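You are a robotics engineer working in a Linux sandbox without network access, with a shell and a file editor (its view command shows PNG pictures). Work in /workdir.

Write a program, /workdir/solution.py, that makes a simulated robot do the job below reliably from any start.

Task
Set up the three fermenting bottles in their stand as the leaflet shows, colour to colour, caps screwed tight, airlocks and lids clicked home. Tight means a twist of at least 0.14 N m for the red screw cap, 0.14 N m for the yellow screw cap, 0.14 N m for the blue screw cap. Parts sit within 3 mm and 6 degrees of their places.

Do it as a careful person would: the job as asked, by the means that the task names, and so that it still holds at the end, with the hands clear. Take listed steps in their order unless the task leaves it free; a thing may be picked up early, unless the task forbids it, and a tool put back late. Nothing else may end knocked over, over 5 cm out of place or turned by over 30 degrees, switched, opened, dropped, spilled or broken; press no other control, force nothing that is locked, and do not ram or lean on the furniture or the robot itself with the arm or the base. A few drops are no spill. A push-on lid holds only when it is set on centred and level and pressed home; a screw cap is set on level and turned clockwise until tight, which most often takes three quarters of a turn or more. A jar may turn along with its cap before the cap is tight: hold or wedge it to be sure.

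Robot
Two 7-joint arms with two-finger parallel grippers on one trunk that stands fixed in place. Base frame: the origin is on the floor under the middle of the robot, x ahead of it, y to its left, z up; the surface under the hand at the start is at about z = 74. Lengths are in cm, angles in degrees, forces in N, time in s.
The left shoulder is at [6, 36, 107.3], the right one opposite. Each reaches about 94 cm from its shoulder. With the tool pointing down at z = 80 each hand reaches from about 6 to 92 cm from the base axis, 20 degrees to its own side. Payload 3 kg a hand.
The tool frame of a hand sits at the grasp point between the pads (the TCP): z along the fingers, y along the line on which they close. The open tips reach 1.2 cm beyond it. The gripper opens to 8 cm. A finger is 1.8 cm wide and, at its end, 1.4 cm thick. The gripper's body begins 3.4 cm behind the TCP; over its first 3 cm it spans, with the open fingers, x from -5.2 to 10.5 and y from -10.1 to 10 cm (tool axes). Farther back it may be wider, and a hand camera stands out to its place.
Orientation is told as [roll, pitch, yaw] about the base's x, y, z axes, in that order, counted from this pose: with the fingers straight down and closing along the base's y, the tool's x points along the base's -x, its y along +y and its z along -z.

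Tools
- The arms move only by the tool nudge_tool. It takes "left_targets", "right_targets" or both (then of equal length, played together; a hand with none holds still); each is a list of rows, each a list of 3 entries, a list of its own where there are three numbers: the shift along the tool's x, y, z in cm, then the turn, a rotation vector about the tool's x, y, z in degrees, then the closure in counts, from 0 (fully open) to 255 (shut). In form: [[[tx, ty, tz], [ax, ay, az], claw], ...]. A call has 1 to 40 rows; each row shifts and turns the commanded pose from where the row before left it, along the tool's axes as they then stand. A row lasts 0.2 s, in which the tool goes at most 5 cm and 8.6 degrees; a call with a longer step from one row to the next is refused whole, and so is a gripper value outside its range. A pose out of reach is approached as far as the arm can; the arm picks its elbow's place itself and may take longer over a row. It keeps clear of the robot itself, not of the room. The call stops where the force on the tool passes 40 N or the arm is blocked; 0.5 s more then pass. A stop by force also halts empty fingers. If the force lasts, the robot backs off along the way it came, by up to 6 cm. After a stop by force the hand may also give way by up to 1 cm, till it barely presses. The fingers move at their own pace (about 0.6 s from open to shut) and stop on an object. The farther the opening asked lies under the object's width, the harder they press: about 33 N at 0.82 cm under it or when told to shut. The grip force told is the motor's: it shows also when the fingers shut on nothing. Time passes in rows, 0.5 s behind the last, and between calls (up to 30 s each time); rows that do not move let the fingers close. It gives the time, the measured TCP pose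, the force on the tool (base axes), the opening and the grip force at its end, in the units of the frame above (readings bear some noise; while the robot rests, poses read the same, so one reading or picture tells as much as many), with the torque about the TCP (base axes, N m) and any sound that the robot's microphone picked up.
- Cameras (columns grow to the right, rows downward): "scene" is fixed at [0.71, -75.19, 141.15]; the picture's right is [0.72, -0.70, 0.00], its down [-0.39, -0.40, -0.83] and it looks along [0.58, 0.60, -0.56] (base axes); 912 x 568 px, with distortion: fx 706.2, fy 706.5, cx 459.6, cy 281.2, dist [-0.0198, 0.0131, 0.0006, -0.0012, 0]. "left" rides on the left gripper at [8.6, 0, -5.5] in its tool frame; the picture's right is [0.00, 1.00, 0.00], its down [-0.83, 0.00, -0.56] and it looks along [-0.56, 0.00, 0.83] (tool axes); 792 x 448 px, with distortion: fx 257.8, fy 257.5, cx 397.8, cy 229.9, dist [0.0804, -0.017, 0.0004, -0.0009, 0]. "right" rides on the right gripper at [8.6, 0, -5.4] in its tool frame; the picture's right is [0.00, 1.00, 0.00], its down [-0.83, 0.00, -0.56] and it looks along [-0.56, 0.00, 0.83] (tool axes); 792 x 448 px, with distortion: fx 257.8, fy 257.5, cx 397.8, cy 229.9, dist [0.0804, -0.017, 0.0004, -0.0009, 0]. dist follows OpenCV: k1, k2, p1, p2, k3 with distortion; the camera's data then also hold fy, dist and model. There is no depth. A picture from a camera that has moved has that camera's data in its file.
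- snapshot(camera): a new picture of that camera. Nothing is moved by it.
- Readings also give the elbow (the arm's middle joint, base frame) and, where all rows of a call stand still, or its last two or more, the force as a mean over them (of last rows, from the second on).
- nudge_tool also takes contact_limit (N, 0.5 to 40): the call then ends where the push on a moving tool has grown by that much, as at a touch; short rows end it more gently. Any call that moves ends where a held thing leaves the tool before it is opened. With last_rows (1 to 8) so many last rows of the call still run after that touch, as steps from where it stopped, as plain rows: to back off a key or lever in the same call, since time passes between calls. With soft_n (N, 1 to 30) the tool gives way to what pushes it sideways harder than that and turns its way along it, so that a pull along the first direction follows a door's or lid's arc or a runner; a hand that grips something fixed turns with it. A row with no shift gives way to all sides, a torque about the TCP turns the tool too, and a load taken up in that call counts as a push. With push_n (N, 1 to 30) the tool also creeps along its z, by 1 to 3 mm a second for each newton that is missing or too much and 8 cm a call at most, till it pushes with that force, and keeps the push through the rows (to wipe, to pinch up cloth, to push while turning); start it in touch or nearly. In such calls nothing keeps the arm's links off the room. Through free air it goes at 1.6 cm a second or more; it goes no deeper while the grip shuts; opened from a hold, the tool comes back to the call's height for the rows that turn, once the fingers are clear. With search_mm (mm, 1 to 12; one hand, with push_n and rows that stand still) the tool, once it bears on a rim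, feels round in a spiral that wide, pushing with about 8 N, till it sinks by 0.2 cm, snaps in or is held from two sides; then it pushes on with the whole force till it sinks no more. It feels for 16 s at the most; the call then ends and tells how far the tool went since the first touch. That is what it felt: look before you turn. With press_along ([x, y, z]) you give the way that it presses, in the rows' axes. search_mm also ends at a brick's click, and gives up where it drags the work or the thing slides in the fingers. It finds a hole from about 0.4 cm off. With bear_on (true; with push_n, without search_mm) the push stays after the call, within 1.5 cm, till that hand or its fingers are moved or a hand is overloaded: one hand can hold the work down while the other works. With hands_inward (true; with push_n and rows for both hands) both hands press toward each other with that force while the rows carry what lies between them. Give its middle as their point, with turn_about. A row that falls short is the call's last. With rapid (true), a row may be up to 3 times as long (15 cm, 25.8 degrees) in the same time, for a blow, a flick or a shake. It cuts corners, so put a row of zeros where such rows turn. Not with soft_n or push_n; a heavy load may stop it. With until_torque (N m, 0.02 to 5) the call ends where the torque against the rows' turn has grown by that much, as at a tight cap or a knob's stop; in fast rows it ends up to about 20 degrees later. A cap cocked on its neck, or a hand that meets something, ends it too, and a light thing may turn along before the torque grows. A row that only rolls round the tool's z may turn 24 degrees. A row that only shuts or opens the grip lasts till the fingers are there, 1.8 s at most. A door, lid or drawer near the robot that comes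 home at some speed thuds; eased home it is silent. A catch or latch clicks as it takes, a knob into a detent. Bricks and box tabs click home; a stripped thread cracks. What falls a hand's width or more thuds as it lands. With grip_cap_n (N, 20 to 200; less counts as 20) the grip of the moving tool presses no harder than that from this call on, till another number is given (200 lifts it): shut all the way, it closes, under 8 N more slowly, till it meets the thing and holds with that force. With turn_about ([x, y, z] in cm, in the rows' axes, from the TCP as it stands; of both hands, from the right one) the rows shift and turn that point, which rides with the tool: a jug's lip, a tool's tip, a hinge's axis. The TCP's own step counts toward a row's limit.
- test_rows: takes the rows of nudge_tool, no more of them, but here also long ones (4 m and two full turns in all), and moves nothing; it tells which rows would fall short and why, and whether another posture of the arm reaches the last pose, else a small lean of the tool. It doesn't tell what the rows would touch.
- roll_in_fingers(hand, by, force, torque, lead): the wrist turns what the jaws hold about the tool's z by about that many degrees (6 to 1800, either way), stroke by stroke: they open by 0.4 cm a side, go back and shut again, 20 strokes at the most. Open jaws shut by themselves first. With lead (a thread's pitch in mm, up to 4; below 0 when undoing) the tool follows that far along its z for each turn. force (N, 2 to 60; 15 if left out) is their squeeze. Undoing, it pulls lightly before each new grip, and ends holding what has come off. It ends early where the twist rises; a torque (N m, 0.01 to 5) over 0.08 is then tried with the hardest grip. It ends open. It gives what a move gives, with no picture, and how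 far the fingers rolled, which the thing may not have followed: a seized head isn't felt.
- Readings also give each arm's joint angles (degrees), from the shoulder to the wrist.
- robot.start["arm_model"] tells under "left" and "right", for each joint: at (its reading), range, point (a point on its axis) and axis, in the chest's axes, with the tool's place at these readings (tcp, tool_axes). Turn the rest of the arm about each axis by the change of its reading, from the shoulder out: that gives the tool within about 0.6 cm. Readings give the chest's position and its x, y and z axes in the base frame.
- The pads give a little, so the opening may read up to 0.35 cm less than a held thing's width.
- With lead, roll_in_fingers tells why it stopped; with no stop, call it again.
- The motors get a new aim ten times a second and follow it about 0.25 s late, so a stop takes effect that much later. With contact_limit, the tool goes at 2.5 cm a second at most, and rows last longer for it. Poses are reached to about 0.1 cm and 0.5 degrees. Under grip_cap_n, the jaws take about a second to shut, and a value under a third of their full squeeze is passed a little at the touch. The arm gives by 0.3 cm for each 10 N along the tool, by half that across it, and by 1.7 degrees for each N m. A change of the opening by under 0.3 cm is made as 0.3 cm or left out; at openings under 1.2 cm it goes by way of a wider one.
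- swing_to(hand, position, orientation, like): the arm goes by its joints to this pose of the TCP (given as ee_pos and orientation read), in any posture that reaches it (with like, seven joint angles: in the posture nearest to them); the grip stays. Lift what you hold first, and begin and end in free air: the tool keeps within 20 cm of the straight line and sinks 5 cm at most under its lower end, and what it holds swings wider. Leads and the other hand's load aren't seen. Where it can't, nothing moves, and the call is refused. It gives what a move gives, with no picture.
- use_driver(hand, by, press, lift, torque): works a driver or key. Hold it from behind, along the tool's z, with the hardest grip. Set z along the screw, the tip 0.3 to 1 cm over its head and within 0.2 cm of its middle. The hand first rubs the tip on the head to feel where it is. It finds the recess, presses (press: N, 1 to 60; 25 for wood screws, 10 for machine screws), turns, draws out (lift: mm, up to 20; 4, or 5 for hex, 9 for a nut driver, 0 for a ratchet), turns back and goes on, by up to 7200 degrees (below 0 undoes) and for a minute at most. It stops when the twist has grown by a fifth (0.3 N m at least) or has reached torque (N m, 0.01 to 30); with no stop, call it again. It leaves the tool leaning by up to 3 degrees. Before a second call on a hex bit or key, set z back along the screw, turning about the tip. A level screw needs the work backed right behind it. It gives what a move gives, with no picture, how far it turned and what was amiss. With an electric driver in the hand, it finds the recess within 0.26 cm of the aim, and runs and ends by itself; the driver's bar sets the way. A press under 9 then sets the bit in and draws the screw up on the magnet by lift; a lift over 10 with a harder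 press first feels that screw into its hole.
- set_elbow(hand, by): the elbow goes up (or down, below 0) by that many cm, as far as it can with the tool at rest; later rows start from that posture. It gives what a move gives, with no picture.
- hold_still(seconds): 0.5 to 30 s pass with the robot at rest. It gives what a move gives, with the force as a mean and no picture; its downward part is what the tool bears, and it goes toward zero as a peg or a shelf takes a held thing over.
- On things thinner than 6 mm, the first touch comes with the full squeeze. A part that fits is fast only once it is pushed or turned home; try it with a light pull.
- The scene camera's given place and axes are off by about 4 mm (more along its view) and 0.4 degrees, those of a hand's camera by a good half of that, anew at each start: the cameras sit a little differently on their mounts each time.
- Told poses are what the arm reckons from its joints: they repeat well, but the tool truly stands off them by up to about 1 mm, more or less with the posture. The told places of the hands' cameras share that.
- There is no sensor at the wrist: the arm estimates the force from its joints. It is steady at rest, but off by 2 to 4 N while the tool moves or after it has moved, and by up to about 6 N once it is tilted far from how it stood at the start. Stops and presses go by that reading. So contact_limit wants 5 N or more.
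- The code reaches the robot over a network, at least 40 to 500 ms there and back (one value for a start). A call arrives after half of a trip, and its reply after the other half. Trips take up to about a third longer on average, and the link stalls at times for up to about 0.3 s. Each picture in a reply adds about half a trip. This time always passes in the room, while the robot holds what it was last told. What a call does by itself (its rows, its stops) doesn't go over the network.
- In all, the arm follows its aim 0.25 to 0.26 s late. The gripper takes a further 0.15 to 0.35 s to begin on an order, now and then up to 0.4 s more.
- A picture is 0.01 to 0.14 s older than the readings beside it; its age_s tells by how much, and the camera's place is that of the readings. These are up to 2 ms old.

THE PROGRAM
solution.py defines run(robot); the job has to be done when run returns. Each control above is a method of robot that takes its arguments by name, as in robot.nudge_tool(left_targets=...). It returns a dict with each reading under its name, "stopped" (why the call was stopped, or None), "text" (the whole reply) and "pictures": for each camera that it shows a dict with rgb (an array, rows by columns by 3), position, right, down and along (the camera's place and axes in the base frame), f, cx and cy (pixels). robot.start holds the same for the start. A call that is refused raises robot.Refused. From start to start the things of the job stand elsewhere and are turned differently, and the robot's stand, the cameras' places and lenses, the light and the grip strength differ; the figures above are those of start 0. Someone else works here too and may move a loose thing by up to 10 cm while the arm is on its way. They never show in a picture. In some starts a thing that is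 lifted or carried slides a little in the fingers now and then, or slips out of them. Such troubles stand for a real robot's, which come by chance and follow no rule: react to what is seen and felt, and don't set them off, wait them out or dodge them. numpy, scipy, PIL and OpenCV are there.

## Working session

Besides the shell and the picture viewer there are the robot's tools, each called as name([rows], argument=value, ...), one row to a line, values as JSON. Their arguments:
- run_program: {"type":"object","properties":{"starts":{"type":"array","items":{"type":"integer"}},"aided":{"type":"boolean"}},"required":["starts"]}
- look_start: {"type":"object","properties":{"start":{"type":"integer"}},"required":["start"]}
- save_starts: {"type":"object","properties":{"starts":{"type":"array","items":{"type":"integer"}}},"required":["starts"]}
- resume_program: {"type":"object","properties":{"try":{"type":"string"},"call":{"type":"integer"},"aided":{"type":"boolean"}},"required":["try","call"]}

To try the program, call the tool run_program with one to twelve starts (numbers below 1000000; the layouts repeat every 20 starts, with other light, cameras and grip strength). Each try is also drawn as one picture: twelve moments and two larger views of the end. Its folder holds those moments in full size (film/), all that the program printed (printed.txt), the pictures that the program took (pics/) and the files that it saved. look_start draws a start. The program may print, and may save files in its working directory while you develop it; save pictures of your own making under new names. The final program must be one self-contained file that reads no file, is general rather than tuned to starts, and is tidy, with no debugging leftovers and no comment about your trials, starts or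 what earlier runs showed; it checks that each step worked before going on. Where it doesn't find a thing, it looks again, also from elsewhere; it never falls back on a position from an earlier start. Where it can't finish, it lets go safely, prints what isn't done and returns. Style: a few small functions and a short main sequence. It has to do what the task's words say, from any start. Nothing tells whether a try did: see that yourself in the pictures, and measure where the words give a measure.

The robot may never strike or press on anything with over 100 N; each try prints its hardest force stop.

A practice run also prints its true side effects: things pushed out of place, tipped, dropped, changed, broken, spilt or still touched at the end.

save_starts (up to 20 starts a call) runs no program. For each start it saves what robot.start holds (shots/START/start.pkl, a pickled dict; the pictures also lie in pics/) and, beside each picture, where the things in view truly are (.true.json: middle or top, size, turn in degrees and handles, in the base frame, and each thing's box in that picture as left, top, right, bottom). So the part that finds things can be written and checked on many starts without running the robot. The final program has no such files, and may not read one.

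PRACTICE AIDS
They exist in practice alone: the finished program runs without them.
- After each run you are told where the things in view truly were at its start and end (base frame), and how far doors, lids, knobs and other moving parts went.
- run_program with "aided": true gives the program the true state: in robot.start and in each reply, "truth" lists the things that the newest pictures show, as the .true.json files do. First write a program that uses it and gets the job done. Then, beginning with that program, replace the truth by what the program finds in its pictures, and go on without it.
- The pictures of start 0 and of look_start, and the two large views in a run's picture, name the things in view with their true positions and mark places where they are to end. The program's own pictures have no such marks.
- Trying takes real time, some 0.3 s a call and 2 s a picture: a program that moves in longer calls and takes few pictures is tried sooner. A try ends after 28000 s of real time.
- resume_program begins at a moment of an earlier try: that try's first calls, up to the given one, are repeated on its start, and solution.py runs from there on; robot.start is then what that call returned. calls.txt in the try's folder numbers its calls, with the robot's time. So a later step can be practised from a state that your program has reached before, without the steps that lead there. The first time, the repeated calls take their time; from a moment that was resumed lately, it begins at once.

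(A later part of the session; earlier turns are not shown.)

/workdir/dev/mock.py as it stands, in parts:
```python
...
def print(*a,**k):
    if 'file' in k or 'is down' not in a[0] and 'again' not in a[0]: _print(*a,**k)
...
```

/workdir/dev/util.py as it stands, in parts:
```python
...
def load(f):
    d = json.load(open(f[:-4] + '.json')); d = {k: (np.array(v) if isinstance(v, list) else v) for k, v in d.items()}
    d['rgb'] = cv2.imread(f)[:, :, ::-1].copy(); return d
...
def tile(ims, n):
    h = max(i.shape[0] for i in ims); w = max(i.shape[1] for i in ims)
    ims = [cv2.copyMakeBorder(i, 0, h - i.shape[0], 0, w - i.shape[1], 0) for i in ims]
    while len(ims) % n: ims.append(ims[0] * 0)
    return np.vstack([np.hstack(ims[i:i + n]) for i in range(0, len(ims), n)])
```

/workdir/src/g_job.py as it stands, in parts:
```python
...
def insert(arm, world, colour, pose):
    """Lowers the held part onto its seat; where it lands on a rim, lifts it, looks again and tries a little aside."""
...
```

```bash
cd /workdir && cat dev/last.py; head -c 1500 runs/037_start663/calls.txt; grep -n -i -E "stop|slip|thud|left the" runs/037_start663/calls.txt | cut -c1-200 | head -30; grep -n -i "40 N\|passed\|force" runs/037_start621/calls.txt | grep -v "changed by" | cut -c1-250 | head; wc -l runs/037_start663/calls.txt
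```

```text
# the last pictures of each try (the look after each of the three lids) and the end frame
import sys,glob,cv2,numpy as np
sys.path.insert(0,'/workdir/dev')
from util import tile
ims=[]
for d in sorted(glob.glob(f'/workdir/runs/{sys.argv[1]}*'))[int(sys.argv[2]):int(sys.argv[3])]:
    fs=sorted(glob.glob(d+'/pics/*.png'),key=lambda f:int(f.split('/')[-1].split('_')[0]))
    im=cv2.imread(sorted(glob.glob(d+'/film/*'))[-1]); im=cv2.resize(im[60:330,140:520],(563,400),interpolation=cv2.INTER_CUBIC)
    cv2.putText(im,d.split('start')[-1],(4,20),0,.7,(255,255,255),2)
    h=cv2.resize(cv2.imread(fs[-1])[10:330,220:580],(450,400),interpolation=cv2.INTER_CUBIC)
    ims.append(np.hstack([im,h]))
cv2.imwrite('/tmp/a.png',tile(ims,2))
1 1.1 s nudge_tool
2 4.1 s nudge_tool
3 5.2 s nudge_tool
4 8.0 s nudge_tool
5 8.8 s nudge_tool
6 11.7 s nudge_tool
7 11.9 s snapshot
8 14.2 s nudge_tool
9 14.4 s snapshot
10 16.2 s nudge_tool
11 16.4 s snapshot
12 18.6 s nudge_tool
13 18.8 s snapshot
14 21.9 s nudge_tool
15 22.8 s nudge_tool
16 26.2 s nudge_tool
17 26.4 s snapshot
18 28.8 s nudge_tool
19 29.0 s snapshot
20 32.0 s nudge_tool
21 32.1 s snapshot
22 34.1 s nudge_tool
23 34.4 s snapshot
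24 36.0 s nudge_tool
25 36.1 s snapshot
26 38.9 s nudge_tool
27 39.1 s snapshot
28 41.1 s nudge_tool
29 46.2 s nudge_tool
30 46.4 s test_rows
31 47.7 s nudge_tool
32 48.0 s snapshot
33 48.3 s test_rows
34 51.4 s nudge_tool
35 51.6 s snapshot
36 51.9 s test_rows
37 55.1 s nudge_tool
38 55.3 s snapshot
39 55.6 s test_rows
40 58.6 s nudge_tool
41 58.9 s snapshot
42 59.2 s test_rows
43 62.2 s nudge_tool
44 62.4 s snapshot
45 62.8 s test_rows
46 65.9 s nudge_tool
47 66.0 s snapshot
48 67.5 s nudge_tool
49 72.1 s nudge_tool
50 75.7 s nudge_tool
51 75.9 s test_rows
52 77.2 s nudge_tool
53 77.4 s snapshot
54 77.7 s test_rows
55 81.5 s nudge_tool
56 81.8 s snapshot
57 82.1 s test_rows
58 85.2 s nudge_tool
59 85.4 s snapshot
60 85.7 s test_rows
61 88.8 s nudge_tool
62 89.1 s snapshot
63 89.4 s test_rows
64 92.5 s nudge_tool
65 92.7 s snapshot
66 93.0 s test_rows
67 96.1 s nudge_tool
68 96.3 s snapshot
69 97.7 s nudge_tool
70 102.3 s nudge_tool
71 129.3 s test_rows
72 129.6 s test_rows
73 131.1 s nudge_tool
74 131.4 s test_rows
75 140.1 s nud1030 runs/037_start663/calls.txt
```

View /workdir/runs/037_start663/film.png

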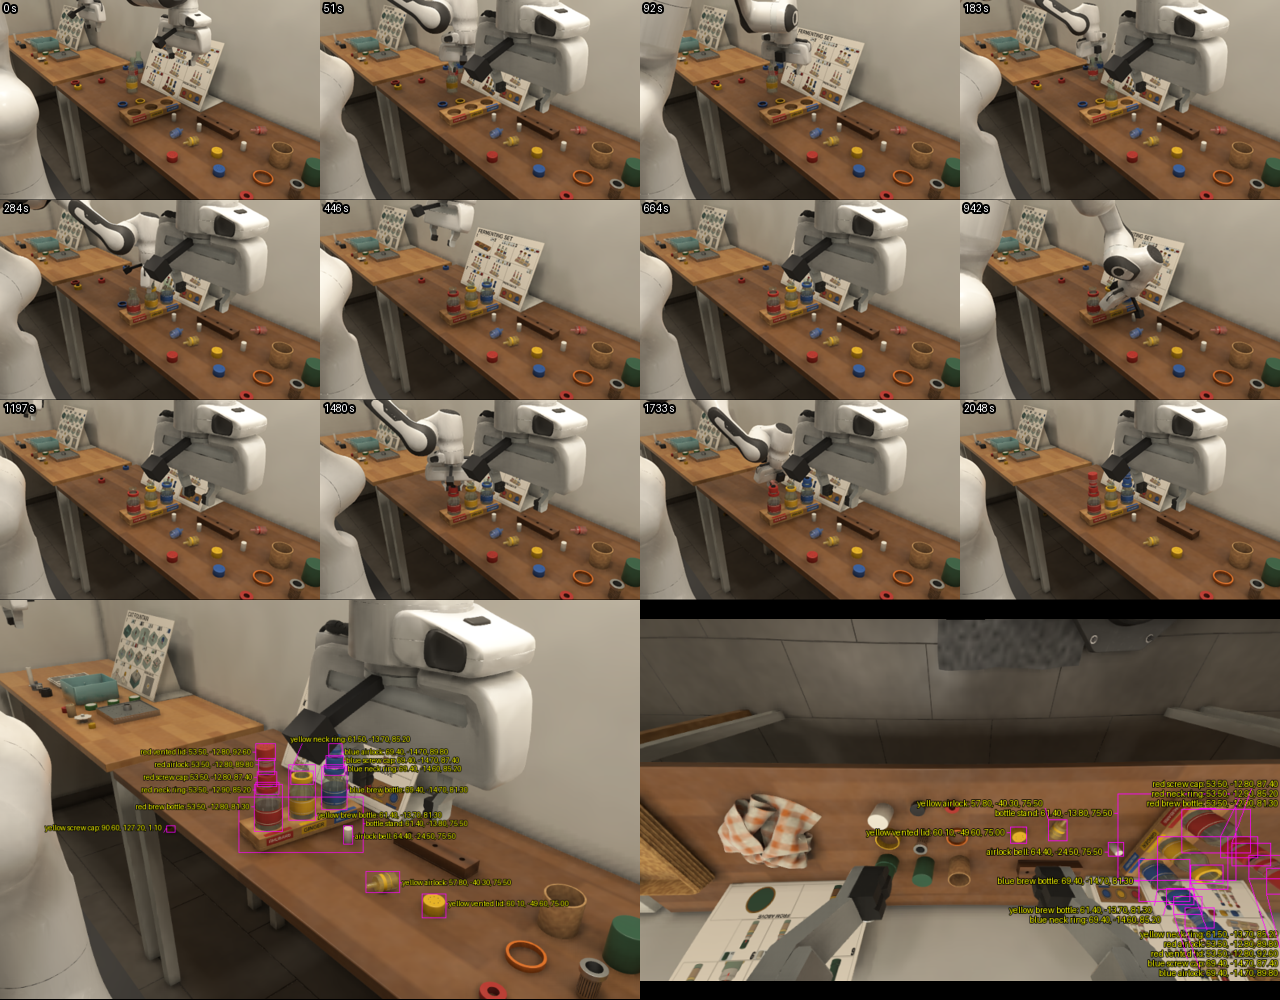

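```bash
cd /workdir && python - <<'E'
import glob,json,numpy as np
T={int(l.split()[0]):l.split()[1] for l in open('runs/037_start663/calls.txt')}
fs=sorted(glob.glob('runs/037_start663/pics/*.json'),key=lambda f:int(f.split('/')[-1].split('_')[0]))
for i,f in enumerate(fs):
    if 36<i<110:
        j=json.load(open(f)); print(i,f.split('/')[-1],np.round(j['position'],1),np.round(j['along'],2))
E
grep -n snapshot runs/037_start663/calls.txt | sed -n 36,60p | tr '\n' ';'; cat dev/slips.py | head -30; cat dev/resume.py | head -20 | cut -c1-200
```

```text
37 205_left.json [45.7 34.5 89.4] [ 0.21  0.13 -0.97]
38 216_left.json [57.9 -8.9 99.1] [-0.19 -0.16 -0.97]
39 222_left.json [ 57.8  -9.1 100.2] [-0.19 -0.16 -0.97]
40 236_right.json [50.3 -4.4 88.7] [ 0.29  0.24 -0.93]
41 246_right.json [ 62.8 -18.2  98.4] [ 0.33  0.19 -0.92]
42 254_right.json [ 62.9 -18.3  99.7] [ 0.33  0.19 -0.92]
43 266_left.json [43.2 32.  89.5] [ 0.23 -0.08 -0.97]
44 285_left.json [ 33.2  34.1 117.4] [ 0.33  0.   -0.94]
45 287_left.json [ 40.3   6.2 117.5] [ 0.33 -0.   -0.94]
46 289_left.json [ 57.4  10.2 117.4] [ 0.33 -0.   -0.94]
47 291_left.json [ 49.4  40.  117.4] [ 0.33 -0.   -0.95]
48 296_right.json [ 36.  -23.9 117.6] [ 0.33 -0.   -0.94]
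49 298_right.json [ 52.1 -22.  117.6] [ 0.33 -0.   -0.95]
50 300_right.json [ 57.  -52.  117.6] [ 0.33 -0.   -0.94]
51 302_right.json [ 47.  -74.  117.6] [ 0.33 -0.   -0.94]
52 304_right.json [ 33.  -78.  117.6] [ 0.33 -0.   -0.94]
53 306_right.json [ 43.1 -55.8 117.6] [ 0.33 -0.   -0.94]
54 313_left.json [55.9 -7.2 99.1] [ 0.36 -0.43 -0.83]
55 324_left.json [ 28.2  39.  117.3] [ 0.33  0.01 -0.94]
56 326_left.json [ 35.2  11.1 117.4] [ 0.33 -0.   -0.94]
57 328_left.json [ 52.4  15.2 117.4] [ 0.33 -0.   -0.94]
58 330_left.json [ 44.2  45.2 117.3] [ 0.33 -0.   -0.94]
59 334_right.json [ 30.8 -18.8 117.4] [ 0.33 -0.   -0.94]
60 336_right.json [ 46.9 -16.8 117.6] [ 0.33  0.   -0.94]
61 338_right.json [ 51.9 -46.9 117.5] [ 0.33  0.   -0.94]
62 340_right.json [ 42.  -68.9 117.6] [ 0.33  0.   -0.94]
63 342_right.json [ 28.1 -72.9 117.6] [ 0.33 -0.   -0.94]
64 345_right.json [ 38.1 -50.8 117.5] [ 0.33 -0.   -0.94]
65 353_left.json [68.  -8.1 99. ] [-0.43 -0.37 -0.83]
66 365_left.json [ 28.1  29.1 117.3] [ 0.33  0.   -0.94]
67 367_left.json [ 35.2   1.1 117.5] [ 0.33 -0.   -0.94]
68 369_left.json [ 52.2   5.2 117.4] [ 0.33 -0.   -0.94]
69 371_left.json [ 44.2  35.2 117.3] [ 0.33 -0.   -0.94]
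70 375_right.json [ 31.2 -28.9 117.6] [ 0.33  0.   -0.95]
71 377_right.json [ 47.2 -27.  117.6] [ 0.32  0.   -0.95]
72 379_right.json [ 52.  -57.  117.5] [ 0.33  0.   -0.94]
73 381_right.json [ 41.9 -78.9 117.6] [ 0.33  0.   -0.94]
74 383_right.json [ 27.9 -82.8 117.6] [ 0.33  0.   -0.94]
75 385_right.json [ 38.1 -60.9 117.6] [ 0.33  0.   -0.94]
76 393_right.json [ 54.7 -19.2  99.3] [ 0.43  0.36 -0.83]
77 417_left.json [ 33.4  34.2 117.5] [ 0.33 -0.   -0.94]
78 419_left.json [ 40.3   6.2 117.5] [ 0.33 -0.   -0.94]
79 421_left.json [ 57.4  10.3 117.2] [ 0.32 -0.   -0.95]
80 423_left.json [ 49.3  40.  117.2] [ 0.33 -0.   -0.95]
81 427_right.json [ 36.1 -23.8 117.4] [ 0.33 -0.   -0.94]
82 429_right.json [ 52.2 -21.9 117.4] [ 0.33 -0.   -0.94]
83 432_right.json [ 57.  -52.  117.4] [ 0.33  0.   -0.94]
84 434_right.json [ 47.  -74.  117.5] [ 0.33  0.   -0.94]
85 436_right.json [ 33.  -77.9 117.6] [ 0.33  0.   -0.94]
86 438_right.json [ 43.1 -55.9 117.6] [ 0.33 -0.   -0.94]
87 446_left.json [ 53.2 -12.1  99. ] [ 0.55 -0.1  -0.83]
88 471_left.json [ 28.2  39.  117.6] [ 0.33 -0.   -0.95]
89 473_left.json [ 35.2  11.  117.6] [ 0.33 -0.   -0.95]
90 475_left.json [ 52.2  15.1 117.5] [ 0.33 -0.   -0.94]
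91 477_left.json [ 44.3  45.2 117.4] [ 0.33 -0.   -0.94]
92 481_right.json [ 31.1 -18.8 117.6] [ 0.33 -0.   -0.95]
93 483_right.json [ 47.2 -16.9 117.5] [ 0.33 -0.   -0.95]
94 485_right.json [ 52.  -47.  117.5] [ 0.33  0.   -0.95]
95 487_right.json [ 42.  -68.9 117.5] [ 0.33  0.   -0.95]
96 489_right.json [ 28.  -73.  117.5] [ 0.33  0.   -0.94]
97 491_right.json [ 38.1 -50.8 117.6] [ 0.33 -0.   -0.95]
98 499_left.json [ 70.  -13.6  99.1] [-0.56 -0.   -0.83]
99 524_left.json [ 28.5  29.  117.3] [ 0.33  0.   -0.95]
100 526_left.json [ 35.6   1.  117.4] [ 0.33  0.   -0.95]
101 528_left.json [ 52.3   5.3 117.3] [ 0.32  0.   -0.95]
102 530_left.json [ 44.4  35.1 117.3] [ 0.33  0.   -0.95]
103 534_right.json [ 31.  -29.  117.6] [ 0.33  0.   -0.94]
104 536_right.json [ 46.9 -26.9 117.6] [ 0.33  0.   -0.95]
105 538_right.json [ 52.1 -56.8 117.6] [ 0.33  0.   -0.95]
106 540_right.json [ 42.1 -78.9 117.6] [ 0.33  0.   -0.95]
107 542_right.json [ 28.2 -83.  117.6] [ 0.33  0.   -0.95]
108 544_right.json [ 38.  -61.  117.6] [ 0.33  0.   -0.95]
109 552_right.json [ 52.7 -13.4  99.4] [ 0.56 -0.   -0.83]
184:184 317.9 s snapshot;190:190 327.1 s snapshot;202:202 355.1 s snapshot;212:212 373.0 s snapshot;219:219 383.1 s snapshot;230:230 404.9 s snapshot;248:248 431.6 s snapshot;250:250 434.8 s snapshot;252:252 436.6 s snapshot;254:254 439.8 s snapshot;258:258 446.1 s snapshot;260:260 448.0 s snapshot;262:262 450.4 s snapshot;264:264 452.6 s snapshot;266:266 454.4 s snapshot;268:268 456.6 s snapshot;274:274 504.6 s snapshot;284:284 519.5 s snapshot;286:286 522.0 s snapshot;288:288 523.8 s snapshot;290:290 526.2 s snapshot;294:294 532.5 s snapshot;296:296 534.5 s snapshot;298:298 536.9 s snapshot;300:300 539.1 s snapshot;import re,sys,glob,numpy as np
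for f in sorted(sum([glob.glob(f'/workdir/runs/{p}*/log.txt') for p in sys.argv[1:]],[])):
    last=None; name=None; n=0; picks=0; ev=[]
    for l in open(f):
        if l.startswith('PICKED'):
            name=' '.join(l.split()[1:3]); n=0; picks+=1; m=re.search(r'true-est \[([^\]]*)\]',l); last=np.array(m[1].split(),float) if m else None
        elif l.startswith('   #') and name:
            n+=1; m=re.search(r'true-est \[([^\]]*)\] tilt (\d+)',l); p=re.search(r'\[([^\]]*)\]',l)[1].split(); w=re.search(r' w ([\d.]+)',l)[1]
            if 'left the tool' in l or (float(w)<0.5): ev.append(f'{name} OUT at move {n} z={p[2]} {l.split()[0]}'); name=None; continue
            if m and last is not None:
                e=np.array(m[1].split(),float)
                if abs(np.linalg.norm(e)-np.linalg.norm(last))>0.4 and np.linalg.norm(e)>np.linalg.norm(last): ev.append(f'{name} slid {np.linalg.norm(e):.1f} {e} tilt {m[2]} move {n} z={p[2]} w={w} {l.split()[0]}')
                last=e
        elif l.startswith(('IN ','FAILED','FETCH','SHIFT','HOVER')): name=None
    print(f.split('/')[-2],picks,'; '.join(ev))
# resume.py RUN nthLOOSE y,r,b  -> writes dev/x6.py, a practice harness that carries on from a saved moment
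from n2 import *
import base64
run,nth,counts=sys.argv[1],int(sys.argv[2]),eval(sys.argv[3])
D,w=rebuild(run,nth,counts); l=int(run.split('start')[1])%20
st=pickle.load(open(f'/workdir/shots/{l}/start.pkl','rb'))
S=dict(W=D['world'],white={k['side']:k['white'] for k in D['kept']},model=st['arm_model'],chest=st['chest position'],home={a:list(st[a+'_joint angles']) for a in('left','right')},counts=counts)
open('x6.py','w').write(f'''import base64
S=pickle.loads(base64.b64decode({base64.b64encode(pickle.dumps(S))!r}))
_Arm=Arm
def Arm(robot,side):
    robot.start.setdefault('arm_model',S['model']); robot.start.setdefault('chest position',S['chest'])
    robot.start['pictures']={{side:dict(rgb=np.ones((448,792,3)))}}
    a=_Arm(robot,side); a.camera.white=S['white'][side]; a.camera.fix,a.camera.offset=S['W']['cams'][side]; a.home=S['home'][side]; a.aim=a.pose
    return a
def survey(arms):
    W=S['W']; w=World(Stand(*W['stand']),W['leaflet'],W['wall'],W['clutter']); w.loose=[Part(*p) for p in W['loose']]; w.find_spots(); STATE['world']=W
    for c,n in zip(COLOURS,S['counts']):
        for k in STEPS[:n]: w.stacks[c].append(w.seat(k,c))
    w.loose=[]; w.find_parts(tour(arms,0),True); note_loose(w)
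```

```bash
cd /workdir && sed -n '226,250p;300,400p' runs/037_start663/calls.txt | tr '\n' ';'; echo; python dev/slips.py 02 03 | grep -E "OUT|slid" | cut -c1-260; python - <<'E'
import glob,cv2,sys
sys.path.insert(0,'dev')
from util import tile
fs=sorted(glob.glob('runs/037_start663/pics/*.png'),key=lambda f:int(f.split('/')[-1].split('_')[0]))
cv2.imwrite('/tmp/a.png',tile([cv2.imread(fs[i]) for i in (43,44,66,68,70,71)],2))
E
```

```text
226 393.3 s nudge_tool;227 393.5 s test_rows;228 401.0 s nudge_tool;229 404.7 s nudge_tool;230 404.9 s snapshot;231 405.9 s nudge_tool;232 409.2 s nudge_tool;233 411.0 s nudge_tool;234 412.9 s nudge_tool;235 413.2 s test_rows;236 413.5 s test_rows;237 415.0 s nudge_tool;238 416.5 s nudge_tool;239 417.9 s nudge_tool;240 419.7 s nudge_tool;241 421.0 s nudge_tool;242 422.1 s nudge_tool;243 422.4 s test_rows;244 423.3 s nudge_tool;245 426.9 s nudge_tool;246 429.4 s nudge_tool;247 431.5 s nudge_tool;248 431.6 s snapshot;249 434.6 s nudge_tool;250 434.8 s snapshot;300 539.1 s snapshot;301 540.7 s nudge_tool;302 540.9 s snapshot;303 542.9 s nudge_tool;304 543.1 s snapshot;305 545.0 s nudge_tool;306 575.3 s swing_to;307 575.5 s test_rows;308 584.2 s nudge_tool;309 591.0 s nudge_tool;310 592.6 s nudge_tool;311 592.9 s snapshot;312 594.0 s nudge_tool;313 595.9 s nudge_tool;314 596.8 s nudge_tool;315 597.6 s nudge_tool;316 597.9 s test_rows;317 603.2 s nudge_tool;318 604.8 s nudge_tool;319 605.7 s swing_to;320 606.6 s nudge_tool;321 608.9 s nudge_tool;322 609.1 s snapshot;323 611.4 s nudge_tool;324 611.6 s snapshot;325 613.2 s nudge_tool;326 613.4 s snapshot;327 615.6 s nudge_tool;328 615.8 s snapshot;329 619.0 s nudge_tool;330 619.9 s nudge_tool;331 622.2 s nudge_tool;332 622.4 s snapshot;333 624.0 s nudge_tool;334 624.2 s snapshot;335 626.5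 s nudge_tool;336 626.6 s snapshot;337 628.7 s nudge_tool;338 628.9 s snapshot;339 630.5 s nudge_tool;340 630.6 s snapshot;341 632.6 s nudge_tool;342 632.8 s snapshot;343 634.2 s nudge_tool;344 664.0 s swing_to;345 664.2 s test_rows;346 673.0 s nudge_tool;347 675.7 s nudge_tool;348 677.4 s nudge_tool;349 677.6 s snapshot;350 680.3 s swing_to;351 680.5 s test_rows;352 682.4 s nudge_tool;353 682.6 s test_rows;354 684.2 s nudge_tool;355 688.1 s nudge_tool;356 692.8 s nudge_tool;357 695.1 s nudge_tool;358 696.4 s nudge_tool;359 700.7 s nudge_tool;360 702.6 s nudge_tool;361 703.5 s nudge_tool;362 704.4 s nudge_tool;363 705.7 s nudge_tool;364 707.6 s nudge_tool;365 708.5 s swing_to;366 708.8 s test_rows;367 709.6 s nudge_tool;368 713.5 s nudge_tool;369 715.3 s swing_to;370 716.2 s nudge_tool;371 719.0 s nudge_tool;372 719.2 s snapshot;373 721.4 s nudge_tool;374 721.6 s snapshot;375 723.3 s nudge_tool;376 723.5 s snapshot;377 726.5 s nudge_tool;378 726.7 s snapshot;379 729.9 s nudge_tool;380 731.5 s nudge_tool;381 734.2 s nudge_tool;382 734.4 s snapshot;383 736.0 s nudge_tool;384 736.2 s snapshot;385 738.4 s nudge_tool;386 738.6 s snapshot;387 740.6 s nudge_tool;388 740.8 s snapshot;389 742.4 s nudge_tool;390 742.7 s snapshot;391 744.7 s nudge_tool;392 744.9 s snapshot;393 746.8 s nudge_tool;394 774.5 s swing_to;395 774.8 s test_rows;396 783.5 s nudge_tool;397 790.2 s nudge_tool;398 791.9 s nudge_tool;399 792.1 s snapshot;400 794.1 s test_rows;
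021_start81 24 yellow cap OUT at move 1 z=81.56 #252; red airlock OUT at move 1 z=80.62 #647
021_start83 14 blue bottle OUT at move 2 z=92.76 #131
021_start87 11 yellow airlock slid 1.8 [-0.06 -0.22 -1.79] tilt 84 move 1 z=81.61 w=2.67 #474
021_start89 19 yellow ring slid 0.6 [-0.09 -0.13 -0.55] tilt 1 move 2 z=103.91 w=4.16 #154
022_start102 20 red lid OUT at move 1 z=79.58 #971
022_start108 31 blue airlock OUT at move 1 z=81.5 #947
022_start112 24 blue bottle OUT at move 1 z=91.33 #280; blue ring slid 0.7 [ 0.07 -0.01 -0.67] tilt 1 move 2 z=103.98 w=4.11 #454
027_start101 28 yellow cap OUT at move 12 z=110.05 #97
027_start103 20 yellow cap OUT at move 18 z=82.21 #107; white bell OUT at move 16 z=81.61 #306
027_start106 25 yellow cap OUT at move 19 z=82.27 #109
028_start120 22 yellow cap OUT at move 1 z=80.66 #259
029_start154 22 blue ring OUT at move 2 z=103.82 #258
029_start162 22 yellow cap OUT at move 1 z=81.54 #238
029_start168 23 blue airlock OUT at move 2 z=96.51 #697
029_start177 23 yellow airlock OUT at move 2 z=103.82 #526
035_start4 11 red bottle OUT at move 1 z=91.29 #360
035_start9 10 red bottle OUT at move 2 z=97.24 #169
```

View /tmp/a.png

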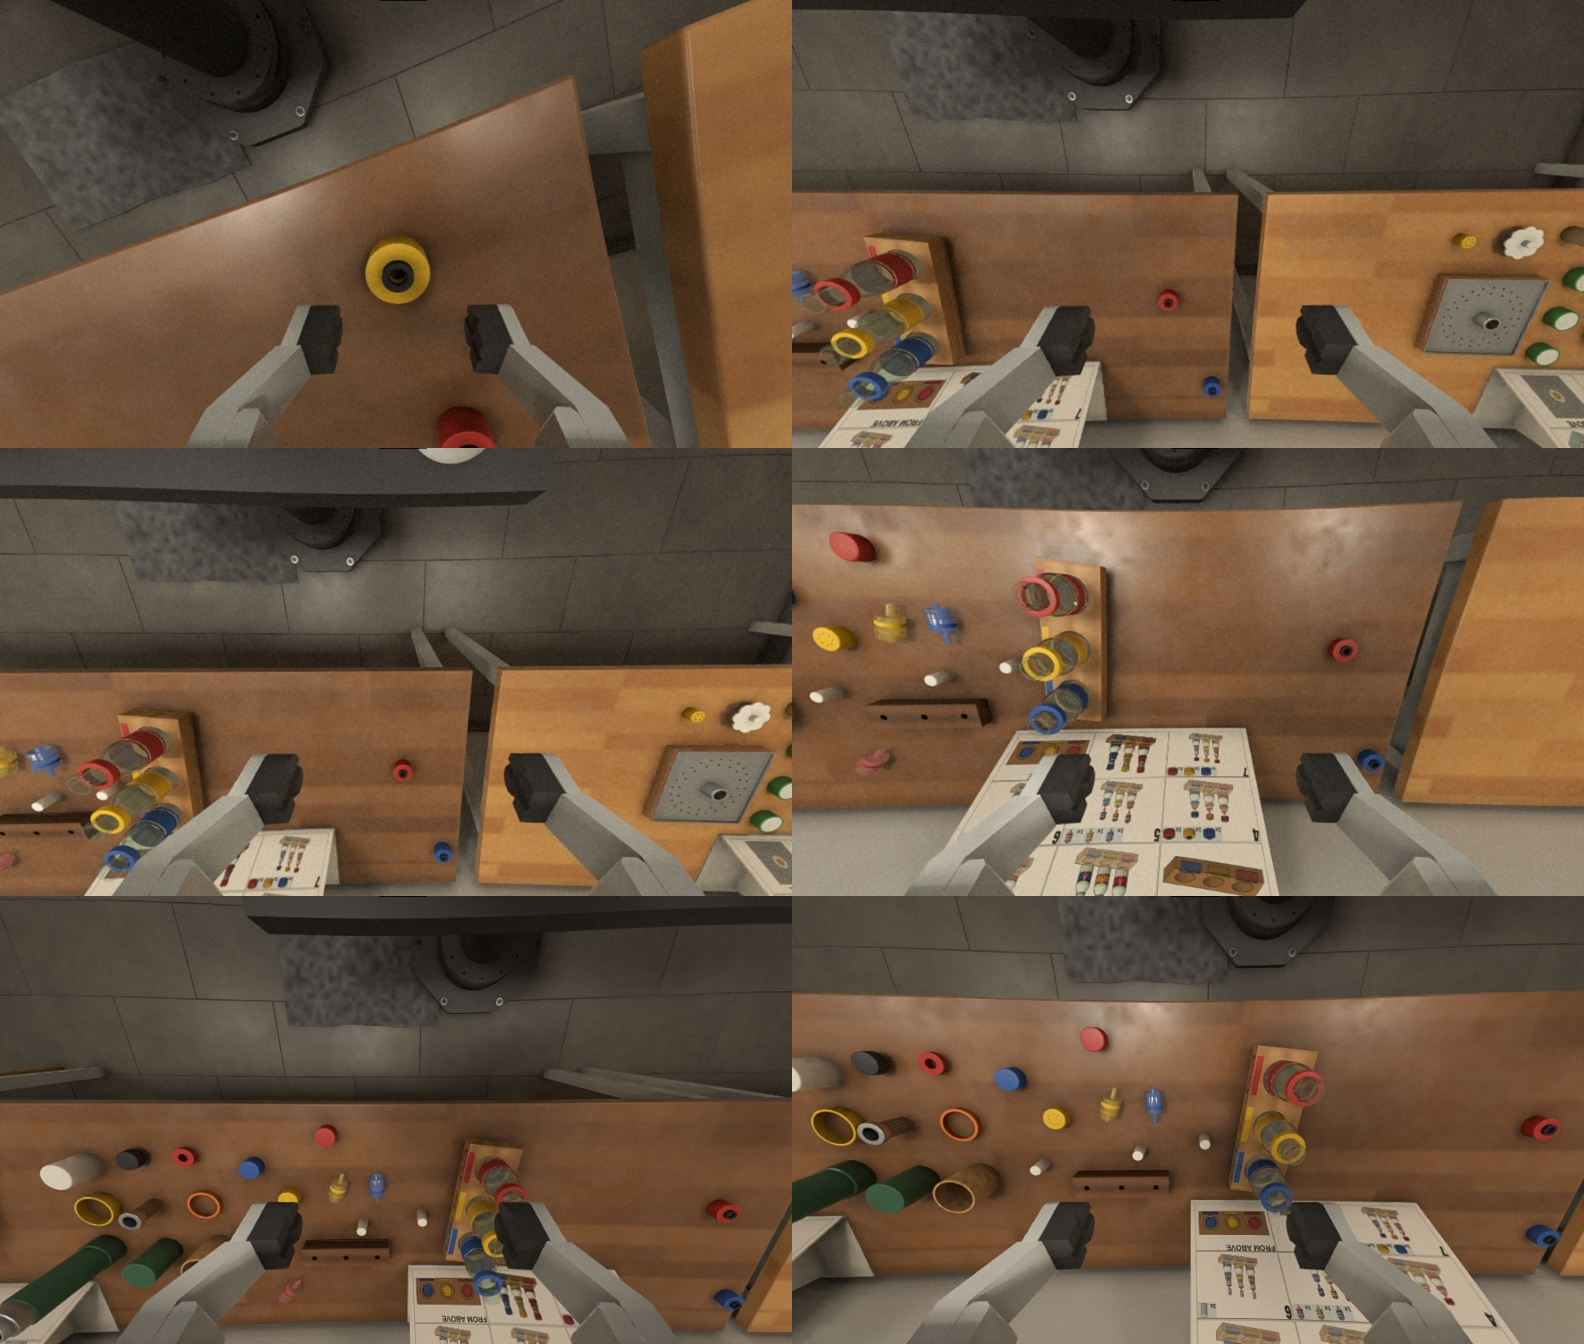

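```bash
cd /workdir && python dev/last.py 037 0 10; python - <<'E'
import pickle,glob,numpy as np
for f in sorted(glob.glob('/workdir/runs/031*/strokes.pkl')):
    S=pickle.load(open(f,'rb')); out={}
    for c,side,length,R in S: out.setdefault(c,[]).append(f"{R[:,0].mean():.2f}({R[:,1].mean():.0f}N,{len(R)},{R[-1,3]-R[0,3]:+.2f})")
    print(f.split('/')[-2])
    for c in out: print('  ',c,' '.join(out[c]))
E
```

```text
031_start171
   yellow -0.06(22N,28,-0.23) -0.03(22N,28,-0.32) 0.16(22N,28,-0.02) 0.24(22N,28,+0.01)
   red -0.06(22N,28,-0.28) -0.04(22N,28,-0.24) 0.17(22N,28,-0.04) 0.10(22N,28,-0.04)
   blue -0.04(22N,28,-0.24) -0.02(22N,28,-0.21) 0.17(22N,28,-0.03) 0.14(22N,28,-0.01)
031_start305
   yellow -0.00(22N,28,-0.30) 0.04(21N,28,-0.41) 0.27(22N,28,-0.07) 0.27(21N,21,-0.19)
   red -0.05(22N,28,-0.25) -0.00(22N,28,-0.48) 0.17(22N,28,+0.00) 0.17(22N,28,-0.03)
   blue -0.01(22N,28,-0.38) 0.01(22N,28,-0.24) 0.18(22N,28,-0.05) 0.22(22N,28,-0.03)
031_start326
   yellow -0.06(22N,28,-0.32) -0.06(21N,28,-0.81) 0.21(22N,28,-0.07) 0.17(22N,28,-0.14)
   red -0.09(22N,28,-0.33) -0.06(22N,28,-0.27) 0.10(22N,28,-0.08) 0.18(22N,28,-0.02)
   blue 0.09(22N,28,-0.33) 0.14(22N,28,-0.35) 0.23(22N,28,-0.06) 0.31(20N,5,-0.39) 0.28(22N,28,-0.25)
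```

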